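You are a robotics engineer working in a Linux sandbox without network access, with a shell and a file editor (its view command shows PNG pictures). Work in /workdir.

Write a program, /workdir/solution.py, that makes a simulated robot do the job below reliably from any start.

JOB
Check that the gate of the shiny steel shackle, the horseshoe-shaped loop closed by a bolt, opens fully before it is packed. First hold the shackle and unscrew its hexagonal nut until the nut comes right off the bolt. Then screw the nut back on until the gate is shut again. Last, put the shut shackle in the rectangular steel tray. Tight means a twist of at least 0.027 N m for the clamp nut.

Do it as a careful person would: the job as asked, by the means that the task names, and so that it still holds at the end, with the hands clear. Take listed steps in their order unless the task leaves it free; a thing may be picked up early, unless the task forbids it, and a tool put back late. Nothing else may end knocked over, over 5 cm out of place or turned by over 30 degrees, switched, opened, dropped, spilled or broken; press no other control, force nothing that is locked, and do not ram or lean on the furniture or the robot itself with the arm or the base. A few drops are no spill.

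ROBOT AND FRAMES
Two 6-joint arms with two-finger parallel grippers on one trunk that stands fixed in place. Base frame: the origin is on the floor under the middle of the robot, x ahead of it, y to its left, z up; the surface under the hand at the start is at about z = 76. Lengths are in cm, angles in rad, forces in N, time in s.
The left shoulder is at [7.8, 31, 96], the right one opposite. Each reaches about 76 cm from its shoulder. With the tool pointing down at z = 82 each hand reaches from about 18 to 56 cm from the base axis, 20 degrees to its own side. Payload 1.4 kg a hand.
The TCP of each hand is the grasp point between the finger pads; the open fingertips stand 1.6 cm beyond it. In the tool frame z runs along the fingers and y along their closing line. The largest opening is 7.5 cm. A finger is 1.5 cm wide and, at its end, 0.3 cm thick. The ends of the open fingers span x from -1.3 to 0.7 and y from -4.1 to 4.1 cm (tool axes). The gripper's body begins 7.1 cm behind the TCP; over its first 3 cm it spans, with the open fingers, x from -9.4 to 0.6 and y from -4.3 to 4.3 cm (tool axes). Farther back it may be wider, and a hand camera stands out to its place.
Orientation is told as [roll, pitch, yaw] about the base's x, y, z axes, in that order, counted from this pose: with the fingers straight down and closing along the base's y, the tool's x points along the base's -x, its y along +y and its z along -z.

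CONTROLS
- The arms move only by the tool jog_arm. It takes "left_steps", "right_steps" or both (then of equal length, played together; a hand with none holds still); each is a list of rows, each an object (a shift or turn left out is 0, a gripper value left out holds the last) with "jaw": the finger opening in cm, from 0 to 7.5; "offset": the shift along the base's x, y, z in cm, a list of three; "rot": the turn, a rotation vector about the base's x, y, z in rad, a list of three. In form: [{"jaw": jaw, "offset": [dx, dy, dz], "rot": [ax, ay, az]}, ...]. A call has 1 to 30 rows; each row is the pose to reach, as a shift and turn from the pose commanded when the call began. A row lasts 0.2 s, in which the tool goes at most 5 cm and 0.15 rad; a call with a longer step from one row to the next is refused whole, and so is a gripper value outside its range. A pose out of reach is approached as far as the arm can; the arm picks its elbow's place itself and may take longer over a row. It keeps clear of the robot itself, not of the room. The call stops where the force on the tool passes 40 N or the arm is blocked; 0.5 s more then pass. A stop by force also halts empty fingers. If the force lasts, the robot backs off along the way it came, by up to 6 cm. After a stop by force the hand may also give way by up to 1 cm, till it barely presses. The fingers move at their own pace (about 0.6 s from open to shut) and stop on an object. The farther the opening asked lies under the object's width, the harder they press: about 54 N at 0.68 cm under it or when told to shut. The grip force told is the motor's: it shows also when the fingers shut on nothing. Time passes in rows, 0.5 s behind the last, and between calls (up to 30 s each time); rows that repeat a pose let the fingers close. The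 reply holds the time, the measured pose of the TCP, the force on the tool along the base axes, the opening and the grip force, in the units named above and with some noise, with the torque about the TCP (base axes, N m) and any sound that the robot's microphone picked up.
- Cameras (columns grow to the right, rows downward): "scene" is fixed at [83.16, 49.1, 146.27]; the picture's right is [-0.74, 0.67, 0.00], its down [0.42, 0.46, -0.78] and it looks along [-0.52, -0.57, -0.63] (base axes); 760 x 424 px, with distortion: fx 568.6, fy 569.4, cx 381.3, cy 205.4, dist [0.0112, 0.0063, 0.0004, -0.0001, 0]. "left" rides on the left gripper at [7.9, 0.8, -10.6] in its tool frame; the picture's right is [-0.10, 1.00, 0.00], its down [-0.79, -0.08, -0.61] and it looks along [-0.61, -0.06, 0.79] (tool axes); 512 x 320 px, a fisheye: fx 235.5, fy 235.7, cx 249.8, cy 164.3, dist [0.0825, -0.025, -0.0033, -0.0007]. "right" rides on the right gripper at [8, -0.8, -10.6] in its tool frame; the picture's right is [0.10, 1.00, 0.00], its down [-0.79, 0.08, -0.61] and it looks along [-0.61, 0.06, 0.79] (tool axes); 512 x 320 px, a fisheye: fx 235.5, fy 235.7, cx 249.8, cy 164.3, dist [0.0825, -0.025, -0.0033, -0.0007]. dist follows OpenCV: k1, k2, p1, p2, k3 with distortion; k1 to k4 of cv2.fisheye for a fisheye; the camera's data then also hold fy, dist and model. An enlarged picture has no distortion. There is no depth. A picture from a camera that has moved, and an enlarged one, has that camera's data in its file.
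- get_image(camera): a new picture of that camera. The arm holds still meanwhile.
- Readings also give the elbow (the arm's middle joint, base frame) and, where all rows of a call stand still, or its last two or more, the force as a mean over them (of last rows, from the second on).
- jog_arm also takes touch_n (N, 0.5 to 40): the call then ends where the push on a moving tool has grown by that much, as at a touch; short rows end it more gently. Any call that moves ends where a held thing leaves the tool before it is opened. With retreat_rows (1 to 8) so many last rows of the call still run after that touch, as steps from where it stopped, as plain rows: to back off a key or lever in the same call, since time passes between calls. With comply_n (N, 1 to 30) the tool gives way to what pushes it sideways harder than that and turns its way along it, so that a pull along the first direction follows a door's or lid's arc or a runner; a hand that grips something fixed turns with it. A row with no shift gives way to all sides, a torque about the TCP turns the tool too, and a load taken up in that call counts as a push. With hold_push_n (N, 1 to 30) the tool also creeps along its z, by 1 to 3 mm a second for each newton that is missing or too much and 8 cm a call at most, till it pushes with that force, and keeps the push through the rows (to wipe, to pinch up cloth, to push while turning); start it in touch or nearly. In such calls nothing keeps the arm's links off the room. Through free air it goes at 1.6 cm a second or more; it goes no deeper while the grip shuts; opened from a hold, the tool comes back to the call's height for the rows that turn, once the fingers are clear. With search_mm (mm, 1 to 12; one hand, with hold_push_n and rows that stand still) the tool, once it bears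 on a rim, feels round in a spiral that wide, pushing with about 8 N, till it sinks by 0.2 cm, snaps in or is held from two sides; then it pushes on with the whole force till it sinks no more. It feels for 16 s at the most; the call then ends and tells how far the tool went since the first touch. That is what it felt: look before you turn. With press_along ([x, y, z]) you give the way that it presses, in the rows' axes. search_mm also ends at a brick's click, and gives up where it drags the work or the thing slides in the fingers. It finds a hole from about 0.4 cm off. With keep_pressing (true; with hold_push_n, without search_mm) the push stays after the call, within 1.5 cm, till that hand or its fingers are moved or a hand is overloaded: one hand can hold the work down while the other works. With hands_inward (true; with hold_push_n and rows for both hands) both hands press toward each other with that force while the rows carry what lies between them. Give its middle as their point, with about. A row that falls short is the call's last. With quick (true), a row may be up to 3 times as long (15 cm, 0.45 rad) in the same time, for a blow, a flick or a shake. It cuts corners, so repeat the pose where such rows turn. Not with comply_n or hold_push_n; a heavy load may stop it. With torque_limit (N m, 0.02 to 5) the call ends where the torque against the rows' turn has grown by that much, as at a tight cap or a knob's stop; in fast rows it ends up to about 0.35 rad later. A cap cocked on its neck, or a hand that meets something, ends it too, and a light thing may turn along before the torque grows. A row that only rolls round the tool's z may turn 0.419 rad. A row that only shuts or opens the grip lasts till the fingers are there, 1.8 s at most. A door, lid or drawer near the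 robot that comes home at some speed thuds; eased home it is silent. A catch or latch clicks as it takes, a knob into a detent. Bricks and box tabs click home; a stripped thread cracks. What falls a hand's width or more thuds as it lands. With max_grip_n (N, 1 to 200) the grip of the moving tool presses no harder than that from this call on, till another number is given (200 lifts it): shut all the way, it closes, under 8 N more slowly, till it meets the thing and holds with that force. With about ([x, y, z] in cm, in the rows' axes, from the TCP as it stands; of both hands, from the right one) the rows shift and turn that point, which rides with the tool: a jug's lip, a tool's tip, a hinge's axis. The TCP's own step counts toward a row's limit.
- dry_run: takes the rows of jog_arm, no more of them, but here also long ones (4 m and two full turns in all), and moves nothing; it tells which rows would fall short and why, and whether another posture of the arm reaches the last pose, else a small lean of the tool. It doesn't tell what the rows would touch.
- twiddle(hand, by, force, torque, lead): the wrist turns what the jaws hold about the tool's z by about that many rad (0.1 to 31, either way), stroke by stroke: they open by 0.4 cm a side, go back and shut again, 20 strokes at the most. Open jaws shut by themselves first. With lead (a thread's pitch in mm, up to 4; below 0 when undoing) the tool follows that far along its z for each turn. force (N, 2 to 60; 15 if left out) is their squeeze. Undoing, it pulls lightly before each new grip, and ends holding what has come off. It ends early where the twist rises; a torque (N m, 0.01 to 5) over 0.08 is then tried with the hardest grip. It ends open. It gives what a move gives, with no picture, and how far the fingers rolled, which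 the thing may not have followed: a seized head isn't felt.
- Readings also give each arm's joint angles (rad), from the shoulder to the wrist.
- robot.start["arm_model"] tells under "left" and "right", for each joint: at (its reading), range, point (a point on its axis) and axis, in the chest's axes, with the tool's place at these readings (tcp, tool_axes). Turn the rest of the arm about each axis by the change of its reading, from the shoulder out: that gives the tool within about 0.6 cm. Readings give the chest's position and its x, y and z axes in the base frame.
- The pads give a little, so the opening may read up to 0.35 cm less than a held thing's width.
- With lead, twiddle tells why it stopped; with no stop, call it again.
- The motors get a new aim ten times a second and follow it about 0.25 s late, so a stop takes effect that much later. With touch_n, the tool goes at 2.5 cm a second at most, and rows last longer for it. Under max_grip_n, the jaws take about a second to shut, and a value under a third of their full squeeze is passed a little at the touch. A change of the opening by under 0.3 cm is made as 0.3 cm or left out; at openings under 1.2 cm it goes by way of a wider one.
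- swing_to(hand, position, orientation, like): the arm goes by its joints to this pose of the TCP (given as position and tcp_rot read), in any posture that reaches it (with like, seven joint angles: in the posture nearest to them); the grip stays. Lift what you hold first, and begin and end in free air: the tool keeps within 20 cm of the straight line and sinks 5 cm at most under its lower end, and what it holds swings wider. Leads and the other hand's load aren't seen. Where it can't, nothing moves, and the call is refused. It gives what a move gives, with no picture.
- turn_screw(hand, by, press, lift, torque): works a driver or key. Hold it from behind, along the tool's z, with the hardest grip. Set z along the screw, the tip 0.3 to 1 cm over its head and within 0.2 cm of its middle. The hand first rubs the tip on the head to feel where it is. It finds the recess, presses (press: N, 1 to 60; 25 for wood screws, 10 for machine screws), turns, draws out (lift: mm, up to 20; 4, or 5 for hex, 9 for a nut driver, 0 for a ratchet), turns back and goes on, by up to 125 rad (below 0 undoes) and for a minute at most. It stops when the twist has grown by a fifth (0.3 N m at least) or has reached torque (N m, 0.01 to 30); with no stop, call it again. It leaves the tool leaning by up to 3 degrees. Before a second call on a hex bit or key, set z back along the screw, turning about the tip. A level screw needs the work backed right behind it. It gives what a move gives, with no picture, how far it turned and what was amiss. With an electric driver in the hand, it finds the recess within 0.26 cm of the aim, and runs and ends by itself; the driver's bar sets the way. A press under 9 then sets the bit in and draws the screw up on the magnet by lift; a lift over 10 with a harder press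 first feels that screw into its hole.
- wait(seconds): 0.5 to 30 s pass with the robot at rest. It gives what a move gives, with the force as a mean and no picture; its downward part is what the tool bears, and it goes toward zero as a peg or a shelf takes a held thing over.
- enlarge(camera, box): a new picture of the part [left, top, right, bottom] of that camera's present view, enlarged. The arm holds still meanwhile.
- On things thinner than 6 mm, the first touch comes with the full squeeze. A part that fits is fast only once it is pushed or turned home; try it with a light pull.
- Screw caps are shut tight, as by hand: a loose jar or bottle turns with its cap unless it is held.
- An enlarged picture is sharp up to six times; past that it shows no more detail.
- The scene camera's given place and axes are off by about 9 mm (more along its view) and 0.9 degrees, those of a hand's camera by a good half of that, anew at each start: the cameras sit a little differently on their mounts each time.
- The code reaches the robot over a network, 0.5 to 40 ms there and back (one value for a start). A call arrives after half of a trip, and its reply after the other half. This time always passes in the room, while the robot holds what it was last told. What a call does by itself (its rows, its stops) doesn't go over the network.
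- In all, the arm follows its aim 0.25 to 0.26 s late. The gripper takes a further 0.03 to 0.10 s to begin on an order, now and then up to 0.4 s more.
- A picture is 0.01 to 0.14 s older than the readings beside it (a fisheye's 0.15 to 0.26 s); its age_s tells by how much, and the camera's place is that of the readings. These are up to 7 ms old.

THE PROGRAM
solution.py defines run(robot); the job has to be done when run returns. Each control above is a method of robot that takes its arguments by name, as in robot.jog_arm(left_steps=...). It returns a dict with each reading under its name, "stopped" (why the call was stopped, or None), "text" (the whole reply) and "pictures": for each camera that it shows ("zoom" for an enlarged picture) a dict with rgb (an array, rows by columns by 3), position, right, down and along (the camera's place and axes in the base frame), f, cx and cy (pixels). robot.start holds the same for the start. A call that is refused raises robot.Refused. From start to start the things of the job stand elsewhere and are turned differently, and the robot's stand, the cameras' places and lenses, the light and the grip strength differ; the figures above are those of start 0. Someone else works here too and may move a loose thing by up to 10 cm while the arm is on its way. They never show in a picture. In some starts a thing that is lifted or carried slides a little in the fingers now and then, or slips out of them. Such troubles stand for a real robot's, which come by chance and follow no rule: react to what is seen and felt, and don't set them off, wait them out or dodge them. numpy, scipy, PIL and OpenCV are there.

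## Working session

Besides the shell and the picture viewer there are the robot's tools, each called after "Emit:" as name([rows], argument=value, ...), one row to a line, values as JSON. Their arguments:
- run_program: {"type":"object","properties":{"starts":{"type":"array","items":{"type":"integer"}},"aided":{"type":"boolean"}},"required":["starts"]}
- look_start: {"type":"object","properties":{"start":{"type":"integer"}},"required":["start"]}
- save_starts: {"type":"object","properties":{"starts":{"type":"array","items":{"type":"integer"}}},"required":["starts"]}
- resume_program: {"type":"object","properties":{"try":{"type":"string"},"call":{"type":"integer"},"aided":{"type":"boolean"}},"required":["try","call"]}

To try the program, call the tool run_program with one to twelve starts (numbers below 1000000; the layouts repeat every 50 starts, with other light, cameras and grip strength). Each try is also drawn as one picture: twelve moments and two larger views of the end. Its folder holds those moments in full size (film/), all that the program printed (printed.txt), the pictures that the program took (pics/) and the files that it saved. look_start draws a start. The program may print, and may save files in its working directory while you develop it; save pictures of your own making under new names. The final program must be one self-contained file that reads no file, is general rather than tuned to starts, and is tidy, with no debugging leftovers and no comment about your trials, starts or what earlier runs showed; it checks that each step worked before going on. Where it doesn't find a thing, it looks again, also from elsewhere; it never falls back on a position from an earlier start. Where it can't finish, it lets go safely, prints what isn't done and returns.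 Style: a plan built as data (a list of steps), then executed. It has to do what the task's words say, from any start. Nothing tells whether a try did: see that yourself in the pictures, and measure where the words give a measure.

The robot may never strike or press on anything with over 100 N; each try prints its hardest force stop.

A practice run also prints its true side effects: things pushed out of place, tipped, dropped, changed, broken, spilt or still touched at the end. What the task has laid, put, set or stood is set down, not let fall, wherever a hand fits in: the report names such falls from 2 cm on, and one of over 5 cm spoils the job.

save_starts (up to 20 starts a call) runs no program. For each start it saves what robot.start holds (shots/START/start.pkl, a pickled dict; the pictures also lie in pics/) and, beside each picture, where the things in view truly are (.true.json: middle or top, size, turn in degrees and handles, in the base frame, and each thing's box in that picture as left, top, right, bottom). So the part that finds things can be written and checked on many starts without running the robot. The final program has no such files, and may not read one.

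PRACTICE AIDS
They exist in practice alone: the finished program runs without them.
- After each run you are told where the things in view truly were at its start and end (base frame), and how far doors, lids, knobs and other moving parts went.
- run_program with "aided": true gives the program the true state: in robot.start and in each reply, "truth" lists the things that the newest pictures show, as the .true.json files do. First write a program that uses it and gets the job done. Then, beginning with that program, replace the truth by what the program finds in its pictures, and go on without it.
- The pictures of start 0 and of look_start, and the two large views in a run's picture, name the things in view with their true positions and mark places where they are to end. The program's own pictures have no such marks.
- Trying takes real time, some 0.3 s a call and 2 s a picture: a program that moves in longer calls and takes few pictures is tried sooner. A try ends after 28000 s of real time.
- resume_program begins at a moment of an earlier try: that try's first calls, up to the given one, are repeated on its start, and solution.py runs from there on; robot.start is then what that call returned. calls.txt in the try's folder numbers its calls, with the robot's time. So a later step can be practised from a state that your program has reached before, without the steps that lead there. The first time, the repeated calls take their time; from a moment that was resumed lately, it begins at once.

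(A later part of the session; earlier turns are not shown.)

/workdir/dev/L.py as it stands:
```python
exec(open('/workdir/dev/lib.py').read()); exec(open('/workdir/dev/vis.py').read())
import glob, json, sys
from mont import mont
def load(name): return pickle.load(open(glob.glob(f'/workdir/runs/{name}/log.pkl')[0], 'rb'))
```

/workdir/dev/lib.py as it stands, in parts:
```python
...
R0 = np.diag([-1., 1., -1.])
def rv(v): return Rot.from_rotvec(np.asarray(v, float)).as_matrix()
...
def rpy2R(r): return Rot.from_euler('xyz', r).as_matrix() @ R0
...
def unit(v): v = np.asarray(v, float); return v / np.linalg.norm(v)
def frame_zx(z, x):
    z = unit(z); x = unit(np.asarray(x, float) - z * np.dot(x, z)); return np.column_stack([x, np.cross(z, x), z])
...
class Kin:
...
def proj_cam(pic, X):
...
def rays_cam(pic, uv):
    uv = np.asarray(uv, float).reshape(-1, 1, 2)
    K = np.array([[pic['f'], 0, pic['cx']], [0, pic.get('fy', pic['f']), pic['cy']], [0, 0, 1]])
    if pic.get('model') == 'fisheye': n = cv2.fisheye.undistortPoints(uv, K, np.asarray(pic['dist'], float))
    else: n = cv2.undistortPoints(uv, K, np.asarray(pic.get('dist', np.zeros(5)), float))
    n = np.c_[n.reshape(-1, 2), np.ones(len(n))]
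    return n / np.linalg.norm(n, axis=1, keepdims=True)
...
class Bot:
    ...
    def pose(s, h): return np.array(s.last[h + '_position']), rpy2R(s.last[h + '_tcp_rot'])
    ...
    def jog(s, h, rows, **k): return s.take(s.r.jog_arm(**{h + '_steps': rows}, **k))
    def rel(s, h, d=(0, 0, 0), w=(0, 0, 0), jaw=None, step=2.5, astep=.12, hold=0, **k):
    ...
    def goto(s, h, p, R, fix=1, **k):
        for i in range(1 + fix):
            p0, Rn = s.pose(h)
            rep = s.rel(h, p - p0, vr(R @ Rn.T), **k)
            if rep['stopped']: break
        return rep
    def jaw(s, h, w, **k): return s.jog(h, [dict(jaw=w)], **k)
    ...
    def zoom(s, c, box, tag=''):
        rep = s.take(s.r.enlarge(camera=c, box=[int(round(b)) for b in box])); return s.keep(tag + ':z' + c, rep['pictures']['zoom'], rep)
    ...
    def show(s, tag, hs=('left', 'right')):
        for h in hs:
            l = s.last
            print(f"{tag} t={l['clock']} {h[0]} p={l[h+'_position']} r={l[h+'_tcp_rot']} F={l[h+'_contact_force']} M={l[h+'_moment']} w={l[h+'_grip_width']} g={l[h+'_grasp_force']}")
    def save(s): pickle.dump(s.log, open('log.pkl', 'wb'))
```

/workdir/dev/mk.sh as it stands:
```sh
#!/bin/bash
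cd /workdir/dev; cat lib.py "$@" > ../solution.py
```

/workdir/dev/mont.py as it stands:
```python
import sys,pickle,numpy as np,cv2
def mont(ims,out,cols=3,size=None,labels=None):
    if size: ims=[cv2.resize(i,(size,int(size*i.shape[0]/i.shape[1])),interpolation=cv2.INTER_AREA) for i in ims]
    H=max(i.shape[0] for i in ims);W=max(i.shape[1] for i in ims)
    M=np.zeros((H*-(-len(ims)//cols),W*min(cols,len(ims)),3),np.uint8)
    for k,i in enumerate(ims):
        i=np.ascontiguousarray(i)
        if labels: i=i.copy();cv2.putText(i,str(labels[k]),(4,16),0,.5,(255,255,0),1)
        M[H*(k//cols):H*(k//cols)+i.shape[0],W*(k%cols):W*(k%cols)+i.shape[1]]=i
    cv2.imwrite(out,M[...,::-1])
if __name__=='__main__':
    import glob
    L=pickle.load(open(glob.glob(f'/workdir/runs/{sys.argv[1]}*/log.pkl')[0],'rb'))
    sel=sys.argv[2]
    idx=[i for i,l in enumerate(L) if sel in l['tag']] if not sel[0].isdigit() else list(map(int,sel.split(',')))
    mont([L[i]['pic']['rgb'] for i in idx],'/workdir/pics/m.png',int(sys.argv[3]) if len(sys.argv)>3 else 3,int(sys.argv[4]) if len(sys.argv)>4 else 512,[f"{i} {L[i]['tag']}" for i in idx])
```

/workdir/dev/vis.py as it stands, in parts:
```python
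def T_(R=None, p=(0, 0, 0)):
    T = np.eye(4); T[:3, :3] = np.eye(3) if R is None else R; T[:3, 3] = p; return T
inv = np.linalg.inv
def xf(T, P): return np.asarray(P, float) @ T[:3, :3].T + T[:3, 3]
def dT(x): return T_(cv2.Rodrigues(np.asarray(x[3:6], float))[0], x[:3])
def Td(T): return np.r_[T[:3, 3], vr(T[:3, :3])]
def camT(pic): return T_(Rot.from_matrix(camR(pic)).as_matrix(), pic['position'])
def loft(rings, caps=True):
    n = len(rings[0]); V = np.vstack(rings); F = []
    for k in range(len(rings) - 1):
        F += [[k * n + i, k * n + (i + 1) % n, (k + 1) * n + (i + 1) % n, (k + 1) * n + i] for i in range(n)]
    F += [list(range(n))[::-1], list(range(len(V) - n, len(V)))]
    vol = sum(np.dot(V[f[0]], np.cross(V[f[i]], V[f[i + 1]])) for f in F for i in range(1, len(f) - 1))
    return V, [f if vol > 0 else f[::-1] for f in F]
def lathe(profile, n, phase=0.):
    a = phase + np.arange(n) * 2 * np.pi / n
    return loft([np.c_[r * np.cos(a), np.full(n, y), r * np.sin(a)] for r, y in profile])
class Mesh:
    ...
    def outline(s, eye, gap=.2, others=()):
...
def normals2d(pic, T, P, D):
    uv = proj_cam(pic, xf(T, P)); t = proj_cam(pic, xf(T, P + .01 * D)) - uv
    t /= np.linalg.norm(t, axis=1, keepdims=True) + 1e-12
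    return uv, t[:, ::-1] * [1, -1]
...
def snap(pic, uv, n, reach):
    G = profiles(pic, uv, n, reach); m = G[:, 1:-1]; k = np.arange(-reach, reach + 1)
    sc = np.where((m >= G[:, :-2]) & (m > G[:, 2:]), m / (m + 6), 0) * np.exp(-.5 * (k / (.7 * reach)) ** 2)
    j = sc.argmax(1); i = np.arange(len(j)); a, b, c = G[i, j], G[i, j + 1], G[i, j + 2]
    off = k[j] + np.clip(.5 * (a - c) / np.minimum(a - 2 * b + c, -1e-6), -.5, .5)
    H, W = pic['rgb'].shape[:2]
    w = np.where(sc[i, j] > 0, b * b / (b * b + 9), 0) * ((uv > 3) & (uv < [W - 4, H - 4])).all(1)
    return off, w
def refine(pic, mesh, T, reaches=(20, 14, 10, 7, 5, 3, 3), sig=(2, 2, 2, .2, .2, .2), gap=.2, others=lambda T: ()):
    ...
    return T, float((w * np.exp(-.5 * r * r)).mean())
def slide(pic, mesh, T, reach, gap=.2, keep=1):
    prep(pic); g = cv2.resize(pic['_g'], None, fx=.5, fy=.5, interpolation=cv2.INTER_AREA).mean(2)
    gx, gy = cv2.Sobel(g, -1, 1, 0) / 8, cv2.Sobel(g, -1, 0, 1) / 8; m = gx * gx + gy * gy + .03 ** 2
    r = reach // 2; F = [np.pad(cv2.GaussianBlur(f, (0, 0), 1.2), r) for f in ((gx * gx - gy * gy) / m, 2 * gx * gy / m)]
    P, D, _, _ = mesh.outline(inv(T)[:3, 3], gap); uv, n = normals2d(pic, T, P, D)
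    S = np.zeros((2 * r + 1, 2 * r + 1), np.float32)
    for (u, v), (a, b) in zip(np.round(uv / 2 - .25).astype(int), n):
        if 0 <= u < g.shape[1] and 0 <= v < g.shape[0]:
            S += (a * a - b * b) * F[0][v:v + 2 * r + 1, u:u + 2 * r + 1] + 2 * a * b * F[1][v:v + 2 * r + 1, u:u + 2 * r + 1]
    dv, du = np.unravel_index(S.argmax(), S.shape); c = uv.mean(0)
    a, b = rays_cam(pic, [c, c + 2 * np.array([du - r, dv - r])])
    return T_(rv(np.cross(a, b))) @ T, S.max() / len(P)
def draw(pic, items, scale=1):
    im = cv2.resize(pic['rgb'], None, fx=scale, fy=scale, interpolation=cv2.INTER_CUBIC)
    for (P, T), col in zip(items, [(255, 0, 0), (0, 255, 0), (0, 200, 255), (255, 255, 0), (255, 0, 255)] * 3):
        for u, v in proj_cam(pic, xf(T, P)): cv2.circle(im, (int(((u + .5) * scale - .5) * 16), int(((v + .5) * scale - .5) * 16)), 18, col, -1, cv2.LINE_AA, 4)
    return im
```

```bash
cd /workdir/dev; grep -v " l p=" ../runs/005_start1/printed.txt | head -17 | cut -c1-135; python3 mont.py 005_start1 1,4,7,10,13,2,8,14 4 480
```

```text
roll t=11.3 r p=[42.1, -0.67, 98.67] r=[-1.176, 0.035, 2.552] F=[-2.0, -2.4, 1.3] M=[-0.04, 0.06, 0.02] w=2.52 g=0.0
roll t=14.8 r p=[42.15, -0.74, 98.23] r=[-1.035, -0.696, 2.176] F=[0.1, 2.1, -1.7] M=[-0.01, -0.07, -0.01] w=2.52 g=0.1
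roll t=18.4 r p=[41.97, -0.77, 98.52] r=[0.007, -1.171, 0.96] F=[-2.0, -0.3, 0.3] M=[-0.05, -0.01, -0.03] w=2.52 g=0.1
roll t=21.9 r p=[42.09, -0.66, 98.62] r=[1.043, -0.701, -0.239] F=[-1.2, -0.8, 1.0] M=[-0.02, 0.0, -0.02] w=2.52 g=0.0
roll t=25.5 r p=[42.0, -0.77, 98.35] r=[1.171, 0.031, -0.611] F=[0.4, 0.0, 1.7] M=[-0.04, 0.03, 0.01] w=2.52 g=0.0
arrive 28.9 [ 0.19  -0.062 -0.558] [ 0.006  0.008 -0.009] [ 0.524 -0.037  2.236 -0.19   1.166 -0.171] [2.5, 1.1, -2.5] [0.09, -0.05, -0
wait 30.5 [ 0.17  -0.042 -0.578] [ 0.004  0.009 -0.01 ] [ 0.525 -0.037  2.238 -0.192  1.166 -0.171] [3.0, 1.0, -0.4] [0.05, 0.0, 0.02]
wait 32.0 [ 0.17  -0.042 -0.578] [ 0.004  0.009 -0.008] [ 0.525 -0.037  2.238 -0.19   1.166 -0.171] [3.2, 1.3, -0.6] [0.07, 0.01, 0.04]
zero 32.7 [ 0.17  -0.042 -0.578] [ 0.004  0.009 -0.008] [ 0.525 -0.037  2.238 -0.19   1.166 -0.171] [3.1, 1.2, -0.3] [0.03, 0.02, 0.01]
zero 33.5 [ 0.16  -0.042 -0.578] [ 0.004  0.009 -0.008] [ 0.525 -0.037  2.238 -0.19   1.166 -0.171] [1.3, 1.5, -0.3] [0.02, -0.03, 0.01
zero 34.2 [ 0.16  -0.042 -0.578] [ 0.004  0.009 -0.008] [ 0.525 -0.037  2.238 -0.19   1.166 -0.171] [2.6, 1.3, 0.2] [0.03, -0.01, -0.01
0+1 34.9 [ 0.18  -0.072 -0.588] [ 0.004  0.009 -0.008] [ 0.524 -0.037  2.238 -0.19   1.166 -0.171] [2.9, 0.3, -0.6] [0.06, -0.03, 0.03]
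0+1 35.7 [ 0.18  -0.062 -0.588] [ 0.004  0.009 -0.008] [ 0.524 -0.037  2.238 -0.192  1.166 -0.171] [0.3, -0.7, -0.2] [0.06, 0.01, 0.02]
0+1 36.4 [ 0.22  -0.112 -0.588] [ 0.004  0.009 -0.009] [ 0.524 -0.037  2.238 -0.192  1.166 -0.173] [-0.9, -0.2, -1.8] [0.05, -0.04, 0.0
0+1 37.1 [ 0.26  -0.112 -0.588] [ 0.004  0.009 -0.009] [ 0.522 -0.037  2.238 -0.192  1.166 -0.173] [-1.3, -1.3, -1.3] [0.03, -0.03, 0.0
0-1 37.9 [ 0.21  -0.112 -0.618] [ 0.004  0.01  -0.01 ] [ 0.524 -0.037  2.236 -0.188  1.166 -0.173] [-0.4, -0.2, -0.6] [0.05, -0.05, 0.0
0-1 38.6 [ 0.21  -0.092 -0.608] [ 0.004  0.01  -0.01 ] [ 0.524 -0.037  2.236 -0.188  1.166 -0.173] [0.8, 0.5, -1.2] [0.06, -0.03, 0.01]
```

View /workdir/pics/m.png

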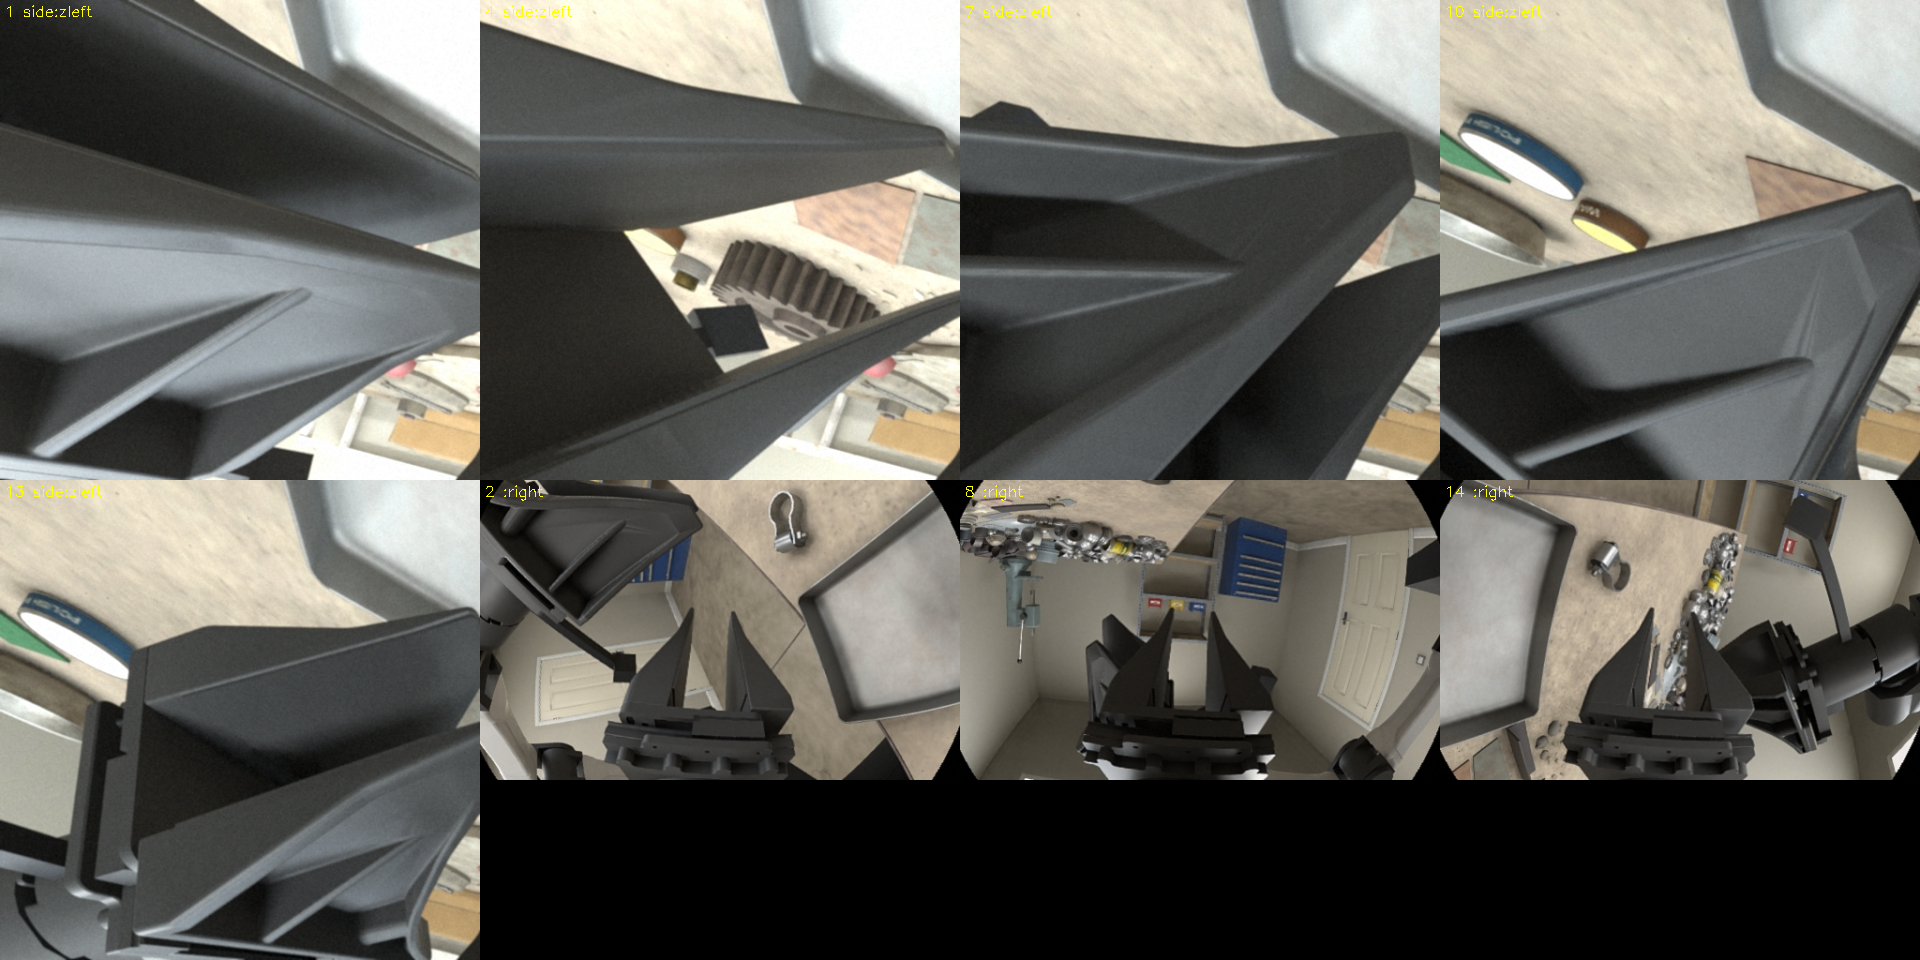

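```bash
cd /workdir/dev; cat > fba.py <<'E'
from L import *
def toolT(rd,h): return T_(rpy2R(rd[h+'_tcp_rot']),rd[h+'_position'])
groups=[]
for f in sorted(glob.glob('../runs/004*/log.pkl')):
    Lg=pickle.load(open(f,'rb'))
    for h in('left','right'):
        ls=[l for l in Lg if l['tag'][0]=='f' and l['tag'].endswith('z'+h)]
        groups.append(dict(name=f+h,C0=inv(toolT(ls[0]['rd'],h))@camT(ls[0]['pic']),views=[(l['pic'],l['rd'][h+'_grip_width']) for l in ls]))
g=[g for g in groups if 'start7/' in g['name']][0]
print([w for p,w in g['views']],[w for p,w in groups[1]['views']])
def tri(obs):
    A=[];b=[]
    for vi,sg,uv in obs:
        pic,w=g['views'][vi];d=g['C0'][:3,:3]@rays_cam(pic,np.array(uv)*512/600)[0];o=g['C0'][:3,3]*[1,sg,1]-[0,w/2,0];d=d*[1,sg,1]
        M=np.eye(3)-np.outer(d,d);A.append(M);b.append(M@o)
    return np.linalg.lstsq(np.vstack(A),np.concatenate(b),rcond=None)[0]
def ony(vi,sg,uv,y=0):
    pic,w=g['views'][vi];d=g['C0'][:3,:3]@rays_cam(pic,np.array(uv)*512/600)[0];o=g['C0'][:3,3];return o+d*(sg*(w/2+y)-o[1])/d[1]
if __name__=='__main__':
    print('tip',tri([(0,-1,(108,234)),(0,1,(489,203)),(1,-1,(188,228)),(1,1,(402,210))]))
    print('knee',tri([(1,-1,(135,312)),(1,1,(457,295)),(3,-1,(256,313)),(3,1,(332,308)),(0,-1,(42,315))]))
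    print('low',tri([(3,-1,(95,548)),(2,-1,(28,552))]))
    print('slot',tri([(1,-1,(92,548)),(1,1,(490,526)),(3,-1,(265,537)),(3,1,(316,533))]))
    for uv in [(125,270),(126,340),(122,598)]: print(ony(0,-1,uv))
    for uv in [(477,245),(486,340),(527,598)]: print(ony(0,1,uv))
    ims=[cv2.resize(np.clip(groups[k]['views'][v][0]['rgb'][y:y+110,x:x+110]*2.2,0,255).astype(np.uint8),None,fx=4,fy=4,interpolation=cv2.INTER_CUBIC) for k,v,x,y in [(2,0,40,170),(2,0,370,150),(2,2,190,160),(2,3,200,160)]]
    mont(ims,'../pics/m.png',4)
E
python3 fba.py
```

```text
[7.5, 4.0, 1.49, 0.0] [7.49, 4.0, 1.5, 0.0]
tip [1.048 0.039 0.129]
knee [ 1.084  0.608 -2.492]
low [ 1.559  2.14  -6.856]
slot [ 1.357  0.238 -6.715]
[ 0.005 -3.75   0.313]
[-0.97  -3.75  -0.791]
[-3.843 -3.75  -4.699]
[-0.569  3.75   1.007]
[-2.087  3.75  -0.383]
[-4.643  3.75  -4.664]
```

View /workdir/pics/m.png

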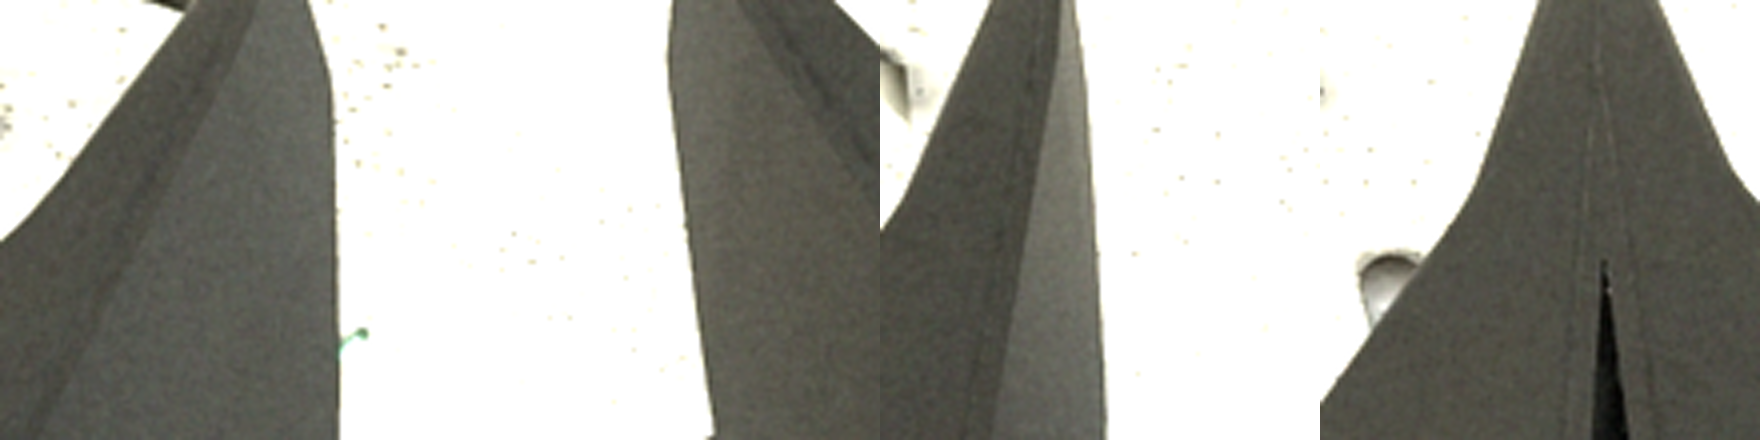

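```bash
cd /workdir/dev; cat > fba2.py <<'E'
from fba import *
# silhouette chain of the +y finger: outer front edge from the root to the tip, then the inner back edge
X=np.array([[1.0,2.14,-6.3],[.7,.85,-2.7],[.6,.6,-1.9],[.5,.17,.6],[.5,.02,.65],[-.4,0,.6],[-1.7,.03,-1.2],[-4.2,.2,-5.0]])
def chain(X,w,gap=.12):
    P=[];D=[];I=[];S=[]
    for sg in(1,-1):
        Y=(X+[0,w/2,0])*[1,sg,1]
        for i in range(len(X)-1):
            if w<3 and i>=4: continue
            n=max(2,int(np.linalg.norm(Y[i+1]-Y[i])/gap));t=(np.arange(n)+.5)/n
            P+=list(Y[i]+t[:,None]*(Y[i+1]-Y[i]));D+=[unit(Y[i+1]-Y[i])*sg]*n;I+=list(i+t);S+=[sg]*n
    return map(np.array,(P,D,I,S))
def darkmap(pic):
    if '_d' not in pic:
        g=cv2.GaussianBlur(pic['rgb'].astype(np.float32).mean(2),(0,0),1.5);pic['_d']=np.clip((g-45)/50,0,1)
    return pic['_d']
def samp(im,uv): return cv2.remap(im,uv[None,:,0].astype(np.float32),uv[None,:,1].astype(np.float32),cv2.INTER_LINEAR,borderMode=cv2.BORDER_REPLICATE)[0]
def coarse(g,X):
    T=inv(g['C0']);data=[]
    for pic,w in g['views']:
        P,D,I,S=chain(X,w,.25);data.append((pic,P,normals2d(pic,T,P,D)[1]))
    best=np.zeros(3)
    for st,n in((.3,5),(.12,3),(.05,2)):
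        sc=[];cand=[best+st*np.array([a,b,c*1.5]) for a in range(-n,n+1) for b in range(-n,n+1) for c in range(-3,4)]
        for d in cand:
            s=0
            for pic,P,nn in data:
                uv=proj_cam(pic,xf(T,P)+d);k=max(1.5,st*pic['f']/13);s+=(samp(darkmap(pic),uv+k*nn)-samp(darkmap(pic),uv-k*nn)).mean()
            sc.append(abs(s))
        best=cand[np.argmax(sc)]
    return T_(None,best)@T
def run(groups,X,rounds,free=True):
  for reach in rounds:
    A=[];B=[];W=[];N=X.size+6*len(groups)
    for k,g in enumerate(groups):
        T=g['T']
        for pic,w in g['views']:
            P,D,I,S=chain(X,w);uv,n=normals2d(pic,T,P,D);off,ww=snap(pic,uv,n,reach)
            Jp=np.stack([((proj_cam(pic,xf(T,P+e*1e-4))-uv)*n).sum(1)/1e-4 for e in np.eye(3)],1);Jp[:,1]*=S
            a=np.zeros((len(P),N));a[:,X.size+6*k:X.size+6*k+6]=np.stack([((proj_cam(pic,xf(dT(e*1e-4)@T,P))-uv)*n).sum(1)/1e-4 for e in np.eye(6)],1)
            for j in range(len(X)): a[:,3*j:3*j+3]=Jp*np.clip(1-abs(I-j),0,1)[:,None]
            A.append(a);B.append(off);W.append(ww)
    A=np.vstack(A);b=np.concatenate(B);w=np.concatenate(W);d=np.zeros(N)
    pr=np.r_[np.full(X.size,10. if free else 1e9),np.tile(1/np.array([.5,.5,.8,.01,.01,.01])**2,len(groups))]
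    x0=np.r_[np.zeros(X.size),np.concatenate([Td(g['T']@g['C0']) for g in groups])]
    for it in range(5):
        ww=w/(1+((b-A@d)/(reach if it==0 else reach/3))**2)**2
        d=np.linalg.solve(A.T@(A*ww[:,None])+np.diag(pr),A.T@(ww*b)-pr*x0)
    X=X+d[:X.size].reshape(-1,3)
    for k,g in enumerate(groups): g['T']=dT(d[X.size+6*k:X.size+6*k+6])@g['T']
    r=b-A@d
  print(reach,np.sqrt((ww*r*r).sum()/ww.sum()),(w*np.exp(-.5*r*r)).mean());return X
if __name__=='__main__':
  for g in groups: g['T']=coarse(g,X)
  X=run(groups,X,(12,10,8,6,5,4,3,3,3,3));print(X)
  for g in groups: print(Td(g['T']@g['C0']))
  G2=[]
  for s in range(20):
    d=pickle.load(open(f'../shots/{s}/start.pkl','rb'))
    for h in('left','right'):
        if h=='left' and d['left_position'][1]>25: continue
        g=dict(C0=inv(toolT(d,h))@camT(d['pictures'][h]),views=[(d['pictures'][h],d[h+'_grip_width'])]);g['T']=coarse(g,X);G2.append(g)
  run(G2,X,(4,3,2,2),False);E=np.array([xf(g['C0']@g['T'],X[4]) for g in G2+groups]);print(len(E),X[4],np.median(E,0),E.mean(0),E.std(0))
  np.save('finger.npy',X)
  mont([draw(groups[k]['views'][v][0],[(list(chain(X,groups[k]['views'][v][1],.2))[0],groups[k]['T'])],1.2) for k,v in[(2,0),(3,1),(5,3)]],'../pics/m.png',3)
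E
time python3 fba2.py
```

```text
[7.5, 4.0, 1.49, 0.0] [7.49, 4.0, 1.5, 0.0]
3 0.3159641321259575 0.6286285384722151
[[ 1.203  2.409 -6.178]
 [ 1.094  1.002 -2.616]
 [ 0.787  0.757 -1.314]
 [ 0.762  0.273  1.488]
 [ 0.704  0.009  1.452]
 [-0.354  0.013  1.48 ]
 [-1.611  0.007  0.041]
 [-5.329  0.245 -4.169]]
[ 0.03  -0.281  0.679 -0.002 -0.012  0.003]
[ 0.019  0.239  0.497 -0.007  0.008  0.002]
[ 0.447 -0.74  -0.818  0.008  0.001 -0.001]
[-0.064  0.135 -0.046 -0.001  0.002  0.006]
[-0.081  0.047  0.537  0.005 -0.005  0.004]
[-0.43   0.389 -0.13  -0.002  0.007  0.005]
[ 0.072 -0.14   0.69  -0.007 -0.006 -0.013]
[-0.105 -0.235  0.449 -0.001  0.011  0.001]
[ 0.574 -0.051 -0.262  0.002  0.005 -0.001]
[-0.126  0.099  0.099 -0.008  0.005  0.003]
[ 0.019  0.498 -0.629 -0.001 -0.011  0.001]
[-0.06   0.081 -0.89   0.004  0.019  0.007]
2 0.17470492144359803 0.8454603538145085
39 [0.704 0.009 1.452] [ 0.56  -0.026  1.392] [ 0.545 -0.034  1.465] [0.539 0.282 0.491]
real	0m5.476s
user	0m6.356s
sys	0m0.495s
```

View /workdir/pics/m.png

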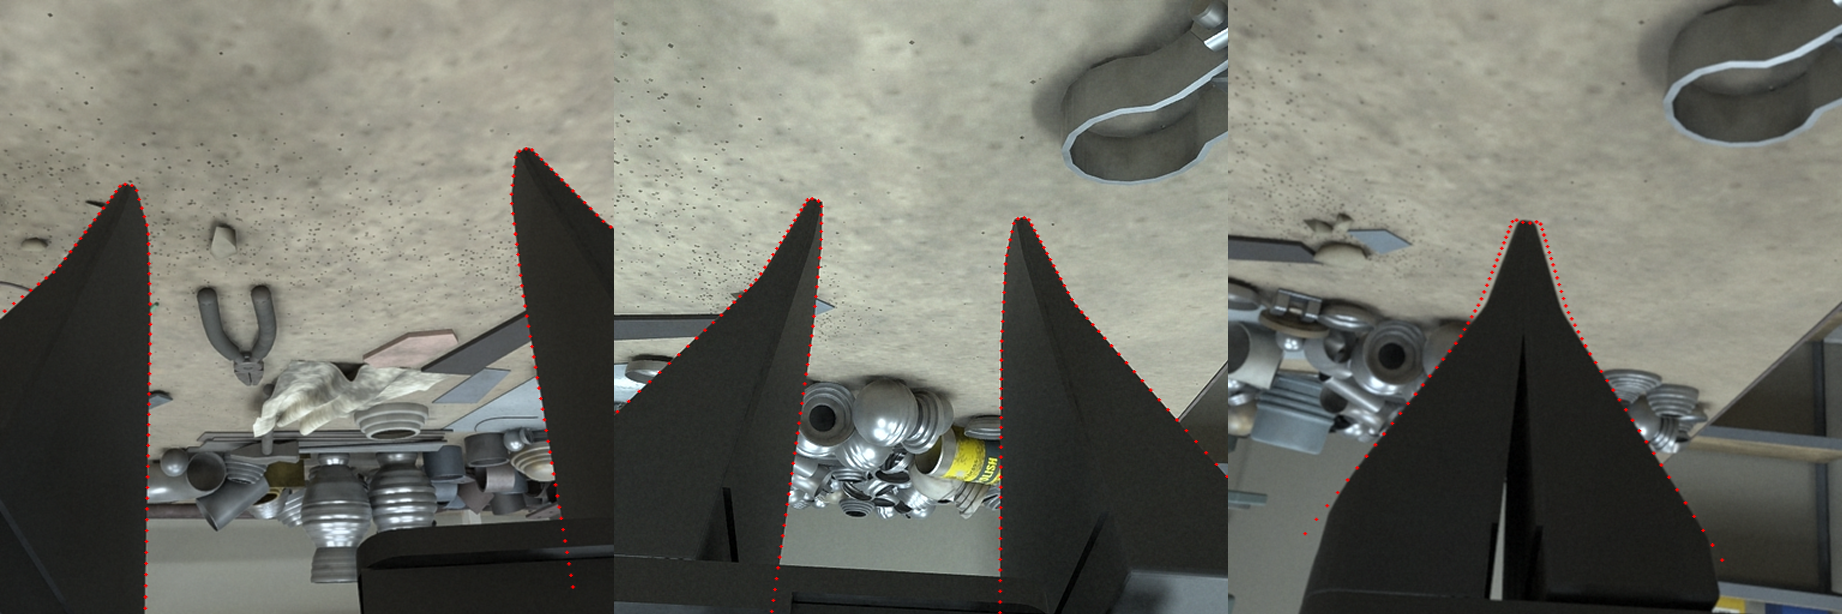

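```bash
cd /workdir/dev; cat > fba3.py <<'E'
from fba2 import *
X=np.load('finger.npy');X[0]=X[1]+(X[0]-X[1])*.75
for g in groups: g['views']=g['views'][:3]; g['T']=coarse(g,X)
X=run(groups,X,(8,6,5,4,3,3,3,3,3,3,2,2,2,2));print(X)
G2=[]
for s in range(20):
    d=pickle.load(open(f'../shots/{s}/start.pkl','rb'))
    for h in('left','right'):
        if s in(0,2,7,14,15,18) or h=='left' and d['left_position'][1]>25: continue
        g=dict(C0=inv(toolT(d,h))@camT(d['pictures'][h]),views=[(d['pictures'][h],d[h+'_grip_width'])]);g['T']=coarse(g,X);G2.append(g)
run(G2,X,(4,3,2,2),False);E=np.array([xf(g['C0']@g['T'],X[4]) for g in G2+groups]);print(len(E),X[4],np.median(E,0),E.mean(0),E.std(0))
np.save('finger2.npy',X)
x=np.load('shape.npy')*.964;print(x[:20].reshape(10,2).round(3).tolist(),x[20:40].reshape(10,2).round(3).tolist(),x[40:])
E
python3 fba3.py
```

```text
[7.5, 4.0, 1.49, 0.0] [7.49, 4.0, 1.5, 0.0]
2 0.1493075296107884 0.8151054600967058
[[ 0.738  2.389 -5.165]
 [ 0.765  0.807 -1.43 ]
 [ 0.742  0.749 -1.174]
 [ 0.751  0.271  1.481]
 [ 0.695  0.004  1.425]
 [-0.337  0.002  1.421]
 [-1.611  0.002  0.012]
 [-5.383  0.26  -4.118]]
2 0.12723212349286023 0.8769099711112585
32 [0.695 0.004 1.425] [ 0.539 -0.023  1.409] [ 0.533 -0.039  1.492] [0.575 0.306 0.503]
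[[-1.207, 2.11], [-0.013, 2.12], [2.278, 1.766], [3.221, 1.876], [4.082, 2.554], [5.194, 2.857], [6.34, 2.695], [7.343, 2.087], [8.006, 1.138], [8.243, 0.0]] [[-1.201, 1.775], [-0.019, 1.786], [2.246, 1.435], [3.352, 1.567], [4.228, 2.258], [5.216, 2.526], [6.232, 2.384], [7.111, 1.846], [7.702, 1.009], [7.909, 0.0]] [ 1.104  1.598  1.724  0.124  0.439  3.709  0.103  0.842  2.183  2.702 -0.002  0.889  2.3    2.948  0.004]
```

```bash
cd /workdir/dev; cat > parts.py <<'E'
OUTER = [[-1.207, 2.11], [-0.013, 2.12], [2.278, 1.766], [3.221, 1.876], [4.082, 2.554], [5.194, 2.857], [6.34, 2.695], [7.343, 2.087], [8.006, 1.138], [8.243, 0.0]]
INNER = [[-1.201, 1.775], [-0.019, 1.786], [2.246, 1.435], [3.352, 1.567], [4.228, 2.258], [5.216, 2.526], [6.232, 2.384], [7.111, 1.846], [7.702, 1.009], [7.909, 0.0]]
def body_parts():
    O, I = [np.vstack([a, a[-2::-1] * [1, -1]]) for a in map(np.array, (OUTER, INNER))]; h = 1.104
    return [loft([np.array([[*o, h], [*i, h], [*i, -h], [*o, -h]]) for o, i in zip(O, I)]),
            lathe([(1.474, -1.724), (1.598, -1.6), (1.598, 1.6), (1.474, 1.724)], 32),
            lathe([(.336, -3.709), (.439, -3.606), (.439, -2.1)], 20), lathe([(.842, 2.183), (.842, 2.702)], 6)]
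BODY = Mesh(body_parts()); SHUT = Mesh(body_parts() + [lathe([(.889, -2.948), (.889, -2.3)], 6)])
NUT = Mesh([lathe([(.889, -.324), (.889, .324)], 6)])
EDGE = np.array([(0.64, 2.39, -5.08), (0.64, 0.765, -1.25), (0.65, 0.27, 1.56), (0.6, 0.0, 1.51), (-0.44, 0.0, 1.5), (-1.71, 0.0, 0.09), (-5.48, 0.26, -4.04)])
def finger_outline(w, gap=.12):
    P = []; D = []
    for sg in (1, -1):
        Y = (EDGE + [0, w / 2, 0]) * [1, sg, 1]
        for i in range(len(Y) - 1 if w > 3 else 3):
            n = max(2, int(np.linalg.norm(Y[i + 1] - Y[i]) / gap)); t = (np.arange(n) + .5) / n
            P += list(Y[i] + t[:, None] * (Y[i + 1] - Y[i])); D += [unit(Y[i + 1] - Y[i]) * sg] * n
    return np.array(P), np.array(D)
def gripper_tris(w, m=.08):
    parts = []
    for sg in (1, -1):
        parts.append(loft([np.array([[.65 + m, sg * (w / 2 - m), z], [.65 + m, sg * (w / 2 + t + m), z], [xb - m, sg * (w / 2 + t + m), z], [xb - m, sg * (w / 2 - m), z]])
                           for z, xb, t in [(1.55 + m, -.44, .27), (-1.25, -2.95, .77), (-7.1, -8.3, 3.2)]]))
    parts.append(loft([np.array([[.6, 4.3, z], [.6, -4.3, z], [-9.4, -4.3, z], [-9.4, 4.3, z]]) for z in (-7.1, -10)]))
    return Mesh(parts).tri
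def samp(im, uv): return cv2.remap(im, uv[..., 0].astype(np.float32), uv[..., 1].astype(np.float32), cv2.INTER_LINEAR, borderMode=cv2.BORDER_REPLICATE)
def fit_mount(C0, views):
    T = inv(C0); data = []
    for pic, w in views:
        P, D = finger_outline(w, .25); g = cv2.GaussianBlur(pic['rgb'].astype(np.float32).mean(2), (0, 0), 1.5)
        data.append((pic, np.log(np.clip(g, 25, 110)), xf(T, P), normals2d(pic, T, P, D)[1]))
    best = np.zeros(3)
    for st, n in ((.25, 7), (.12, 3), (.05, 3)):
        cand = best + st * np.mgrid[-n:n + 1, -n:n + 1, -5:6].reshape(3, -1).T * [1, 1, 1.8]; s = 0
        for pic, g, P, nn in data:
            uv = proj_cam(pic, P + cand[:, None]); k = max(1.5, st * pic['f'] / 13)
            s = s + (samp(g, uv + k * nn) - samp(g, uv - k * nn)).mean(1)
        best = cand[np.argmax(np.abs(s))]
    T = T_(None, best) @ T; pr = 1 / np.array([.5, .5, .8, .01, .01, .01]) ** 2
    for reach in (8, 6, 4, 3, 3, 2):
        A = []; B = []; W = []
        for pic, w in views:
            P, D = finger_outline(w); uv, n = normals2d(pic, T, P, D); off, ww = snap(pic, uv, n, reach)
            A.append(np.stack([((proj_cam(pic, xf(dT(e * 1e-4) @ T, P)) - uv) * n).sum(1) / 1e-4 for e in np.eye(6)], 1)); B.append(off); W.append(ww)
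        A = np.vstack(A); b = np.concatenate(B); w = np.concatenate(W); d = np.zeros(6)
        for it in range(5):
            ww = w / (1 + ((b - A @ d) / (reach if it == 0 else reach / 3)) ** 2) ** 2
            d = np.linalg.solve(A.T @ (A * ww[:, None]) + np.diag(pr), A.T @ (ww * b) - pr * Td(T @ C0))
        T = dT(d) @ T
    return inv(T), float((w * np.exp(-.5 * (b - A @ d) ** 2)).mean())
def search(pic, mesh, T, reach, turns, scales=(.94, 1, 1.06), keep=4, others=lambda T: ()):
    best = []
    for w in turns:
        for sc in scales:
            T1 = T @ dT([0, 0, 0, *w]); T1[:3, 3] *= sc; best.append(slide(pic, mesh, T1, reach, .3, others(T1)))
    best.sort(key=lambda b: -b[1])
    return max((refine(pic, mesh, b[0], (16, 12, 9, 7, 5, 4, 3, 3), others=others) for b in best[:keep]), key=lambda r: r[1])
TURNS = [(0, 0, 0)] + [tuple(s * .08 * e) for e in np.eye(3) for s in (1, -1)]
class Bot2(Bot):
    def __init__(s, robot):
        super().__init__(robot); s.C = {}; s.C0 = {}; s.lens = {}
    def tool(s, h): p, R = s.pose(h); return T_(R, p)
    def go(s, h, T, **k): return s.goto(h, T[:3, 3], T[:3, :3], **k)
    def calib(s, h):
        views = []
        for w in (4, 7.5):
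            s.jog(h, [dict(jaw=w)] * 2); pic = s.zoom(h, [150, 72, 350, 272], 'cal'); views.append((pic, s.last[h + '_grip_width']))
        s.C0[h] = inv(s.tool(h)) @ camT(pic); s.C[h], sc = fit_mount(s.C0[h], views); print('calib', h, Td(inv(s.C0[h]) @ s.C[h]), round(sc, 2))
        s.lens[h] = {k: v for k, v in s.r.start['pictures'][h].items() if k != 'rgb'}
    def shot(s, h, X, P, tag, pad=1.):
        uv = proj_cam(s.lens[h], xf(inv(s.C[h]) @ X, P)); lo, hi = uv.min(0), uv.max(0); half = min(160, (hi - lo).max() / 2 + pad * 16)
        u, v = np.clip((lo + hi) / 2, half, [512 - half, 320 - half])
        return s.zoom(h, [u - half, v - half, u + half, v + half], tag)
    def see(s, h, X, tag, mesh=None, held=None, wide=True):
        mesh = mesh or SHUT
        pic = s.shot(h, X, mesh.V, tag, 2 if wide else .7); own = xf(inv(s.C[h]), gripper_tris(s.last[h + '_grip_width']))
        ex = [] if held is None else [xf(inv(held), gripper_tris(s.last['left_grip_width']))]
        oth = lambda T: [xf(inv(T), own)] + ex
        T, sc = search(pic, mesh, inv(s.C[h]) @ X, 110, TURNS, others=oth) if wide else search(pic, mesh, inv(s.C[h]) @ X, 50, TURNS[:1], (.97, 1, 1.03), 2, others=oth)
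        Y = s.C[h] @ T; print('see', tag, h, round(sc, 2), 'pose', Td(inv(Y) @ T_(R0)) if h == 'left' else relR(Y), 'd', Td(inv(X) @ Y))
        s.log[-1].update(T=T, P=mesh.outline(inv(T)[:3, 3], .2, oth(T))[0], X=Y, X0=X, held=held, C=s.C[h], sc=sc)
        return Y
    def save(s):
        for l in s.log:
            for k in [k for k in l['pic'] if k[0] == '_']: del l['pic'][k]
        super().save()
def onbolt(y, roll): return T_(frame_zx([0, 1, 0], [0, 0, -1]) @ rv([0, 0, roll]), [0, y, 0])
def relR(X):
    T = inv(X); return np.r_[xf(T, [0, 0, 1.]), T[0, 2], T[2, 2], np.arctan2(-T[0, 0], -T[2, 0])]
E
python3 - <<'E'
s=open('/workdir/dev/vis.py').read()
s=s.replace("def slide(pic, mesh, T, reach, gap=.2, keep=1):","def slide(pic, mesh, T, reach, gap=.2, others=()):").replace("mesh.outline(inv(T)[:3, 3], gap); uv","mesh.outline(inv(T)[:3, 3], gap, others); uv")
open('/workdir/dev/vis.py','w').write(s)
E
echo "exec(open('/workdir/dev/parts.py').read())" >> L.py
cat > ov.py <<'E'
from L import *
Lg=load(sys.argv[1]);sel=sys.argv[2];size=int(sys.argv[4]) if len(sys.argv)>4 else 480
idx=[i for i,l in enumerate(Lg) if any(s in l['tag'] for s in sel.split(','))] if not sel[0].isdigit() else list(map(int,sel.split(',')))
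mont([draw(Lg[i]['pic'],[(Lg[i]['P'],Lg[i]['T'])] if 'T' in Lg[i] and len(sys.argv)<6 else []) for i in idx],'../pics/m.png',int(sys.argv[3]),size,[f"{i} {Lg[i]['tag']}" for i in idx])
E
cat > e4.py <<'E'
def run(robot):
    b = Bot2(robot); K = {h: Kin(robot.start, h) for h in ('left', 'right')}
    try:
        c = np.array(b.truth['gate clamp']['centre']); S = T_(rv([0, .06, 0]), c + [-3.3, .43, .2])
        G = T_(rv([0, -.55, 0]) @ R0, [4.75, 0, .75])
        b.calib('right')
        b.go('left', T_(None, [0, 0, 7]) @ S @ G, hold=1); b.calib('left')
        X = b.see('left', inv(b.tool('left')) @ S, 'hover')
        b.go('left', b.tool('left') @ X @ T_(None, [0, 0, 3]) @ G, hold=1); S = b.tool('left') @ inv(G) @ T_(None, [0, 0, -3])
        X = b.see('left', inv(b.tool('left')) @ S, 'near')
        b.go('left', b.tool('left') @ X @ G, hold=1, step=.7); b.show('down', ['left'])
        X = b.see('left', inv(G), 'at')
        b.jaw('left', 0); b.show('shut', ['left'])
        b.rel('left', [0, 0, 6], hold=1); b.show('lift', ['left'])
        H = b.see('left', inv(G), 'lift')
        W = T_(rv([0, 0, -.6]) @ rv([-.6, 0, 0]) @ rv([0, -.1, 0]), [48, 4, 93])
        b.go('right', W @ onbolt(-14, 1.), fix=0, jaw=3)
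        b.go('left', W @ inv(H), fix=0, hold=1); b.show('present')
        H = b.see('left', H, 'present'); S = b.tool('left') @ H
        for y, roll in [(-8, 1.), (-6.5, 1.), (-6.5, 2), (-6.5, 1), (-6.5, 0), (-6.5, -1.), (-6.5, 1.047)]:
            b.go('right', S @ onbolt(y, roll), hold=1)
            X = b.see('right', inv(b.tool('right')) @ S, 'r', held=H); S = b.tool('right') @ X
        print(b.truth['gate clamp'], b.truth['clamp nut'])
        b.pic('scene', 'end')
        pickle.dump(dict(C=b.C, lens=b.lens, H=H, S=S, start={k: v for k, v in robot.start.items() if k != 'pictures'}), open('state.pkl', 'wb'))
        b.rel('right')
    finally:
        b.save()
E
./mk.sh vis.py parts.py e4.py
```

```text
(no output)
```

Emit:
run_program(starts=[1], aided=true)

```text
start 1: the program ran to its end; ended at 50 s after 46 calls; force stops 0; side effects: gate clamp is still touched; picture: runs/006_start1/film.png
truly, at the start (base frame, cm): gate clamp middle [57.1, 9.6, 77.4], turned 0.0 degrees; steel tray middle [41.8, -7.4, 78.0], turned -66.0 degrees; clamp nut middle [53.8, 7.5, 77.6], turned 0.0 degrees; rusty plate middle [46.9, -37.3, 76.1], turned -135.0 degrees; scrap plate middle [53.3, -30.9, 76.1], turned -135.0 degrees; angle iron middle [59.4, -25.3, 77.7], turned 126.0 degrees; stone chip middle [63.0, -23.3, 76.8], turned -104.0 degrees; stone chip middle [64.6, -19.9, 76.7], turned -78.0 degrees
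truly, at the end (base frame, cm): gate clamp middle [50.6, 1.3, 94.0], turned -32.0 degrees; steel tray middle [41.8, -7.4, 78.0], turned -66.0 degrees; clamp nut middle [46.7, 1.5, 94.5], turned -32.0 degrees; stone chip middle [64.6, -19.9, 76.7], turned -78.0 degrees; stone chip middle [70.9, -15.0, 76.3], turned -170.0 degrees; stone chip middle [67.2, -20.2, 76.4], turned -62.0 degrees; stone chip middle [63.0, -23.3, 76.8], turned -104.0 degrees; stone chip middle [75.5, -10.7, 76.4], turned 155.0 degrees; angle iron middle [59.4, -25.3, 77.7], turned 126.0 degrees; stone chip middle [71.4, -20.7, 76.3], turned -85.0 degrees; stone chip middle [67.4, -23.7, 76.3], turned -29.0 degrees; stone chip middle [65.5, -26.3, 76.5], turned -125.0 degrees; stone chip middle [76.4, -17.7, 76.2], turned -117.0 degrees; stone chip middle [70.4, -23.8, 76.3], turned -46.0 degrees; scrap plate middle [53.3, -30.9, 76.1], turned -135.0 degrees; cement flake middle [70.0, -27.0, 76.2], turned -83.0 degrees
truly, parts that move: pliers handle turns from 0 (shut) to 32 (open) degrees: 0 at the start, 0 to 0 on the way, 0 at the end
calib right [ 0.217  0.04  -1.029 -0.003 -0.005 -0.01 ] 0.81
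calib left [-0.211 -0.307  0.574 -0.003  0.003 -0.003] 0.78
see hover left 0.55 pose [ 4.451 -0.75   8.924  0.013 -0.647 -0.072] d [-0.447  0.23  -0.528 -0.036  0.083  0.062]
see near left 0.74 pose [ 4.373  0.006  3.632 -0.007 -0.553 -0.008] d [ 0.364 -0.033  0.133  0.005  0.003  0.01 ]
down t=14.8 l p=[58.62, 10.64, 76.97] r=[-0.03, -0.408, 0.086] F=[-9.1, 3.2, 2.7] M=[0.01, -0.05, -0.02] w=7.5 g=0.0
see at left 0.76 pose [ 4.653 -0.005  0.474 -0.004 -0.556  0.008] d [ 0.095  0.038  0.302  0.006  0.006 -0.007]
shut t=16.6 l p=[58.64, 10.62, 77.0] r=[-0.028, -0.408, 0.084] F=[-6.0, 1.9, 1.1] M=[-0.06, -0.11, -0.07] w=5.62 g=52.5
lift t=17.9 l p=[57.55, 11.07, 80.6] r=[-0.002, -0.358, 0.075] F=[2.8, -1.6, -3.0] M=[0.03, 0.01, -0.02] w=5.62 g=51.7
see lift left 0.73 pose [ 4.652  0.002  0.47  -0.003 -0.554  0.007] d [ 0.096  0.028  0.301  0.005  0.004 -0.006]
present t=22.9 l p=[52.34, 1.76, 93.87] r=[-0.719, -0.506, -0.15] F=[5.6, -1.6, -1.4] M=[0.03, 0.04, 0.05] w=5.62 g=52.7
present t=22.9 r p=[41.36, -5.44, 100.65] r=[0.845, -0.537, -0.171] F=[0.8, 0.7, -0.7] M=[-0.05, 0.01, -0.01] w=3.04 g=0.0
see present left 0.74 pose [ 4.649  0.     0.472 -0.003 -0.554  0.007] d [ 0.003  0.002 -0.003  0.    -0.    -0.   ]
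see r right 0.71 pose [ 0.85  -5.981 -0.126 -0.095 -0.127  1.051] d [-0.204 -1.111  1.17   0.138 -0.048 -0.094]
see r right 0.72 pose [ 0.049 -5.162 -0.076  0.006 -0.003  1.006] d [-0.127 -0.262  0.098  0.002 -0.005  0.006]
see r right 0.75 pose [-0.184 -5.308  0.227 -0.     0.006  1.996] d [ 0.225 -0.278 -0.082 -0.002  0.004 -0.004]
see r right 0.73 pose [ 0.327 -5.807 -0.081  0.005 -0.004  1.008] d [-0.292  0.236  0.133 -0.    -0.006  0.004]
see r right 0.77 pose [-0.088 -5.641 -0.225 -0.001 -0.009 -0.006] d [-0.098  0.188 -0.05  -0.001  0.005  0.001]
see r right 0.7 pose [-0.024 -5.477  0.103 -0.01  -0.001 -1.011] d [-0.018 -0.076 -0.117  0.004  0.006 -0.005]
see r right 0.7 pose [-0.222 -5.363  0.174  0.004  0.004  1.055] d [ 0.341 -0.152  0.025 -0.005 -0.008 -0.   ]
{'name': 'gate clamp', 'centre': [50.6, 1.3, 94.0], 'size': [9.8, 3.1, 6.6], 'yaw': -32.0, 'tilt': 60, 'foot_top_z': [90.2, 97.9]} {'name': 'clamp nut', 'centre': [46.7, 1.5, 94.5], 'size': [1.7, 1.7, 0.7], 'yaw': -32.0, 'tilt': 60, 'foot_top_z': [93.5, 95.6]}
```

```bash
cd /workdir/dev; python3 ov.py 006_start1 hover,present,r:zr 4 480
```

```text
(no output)
```

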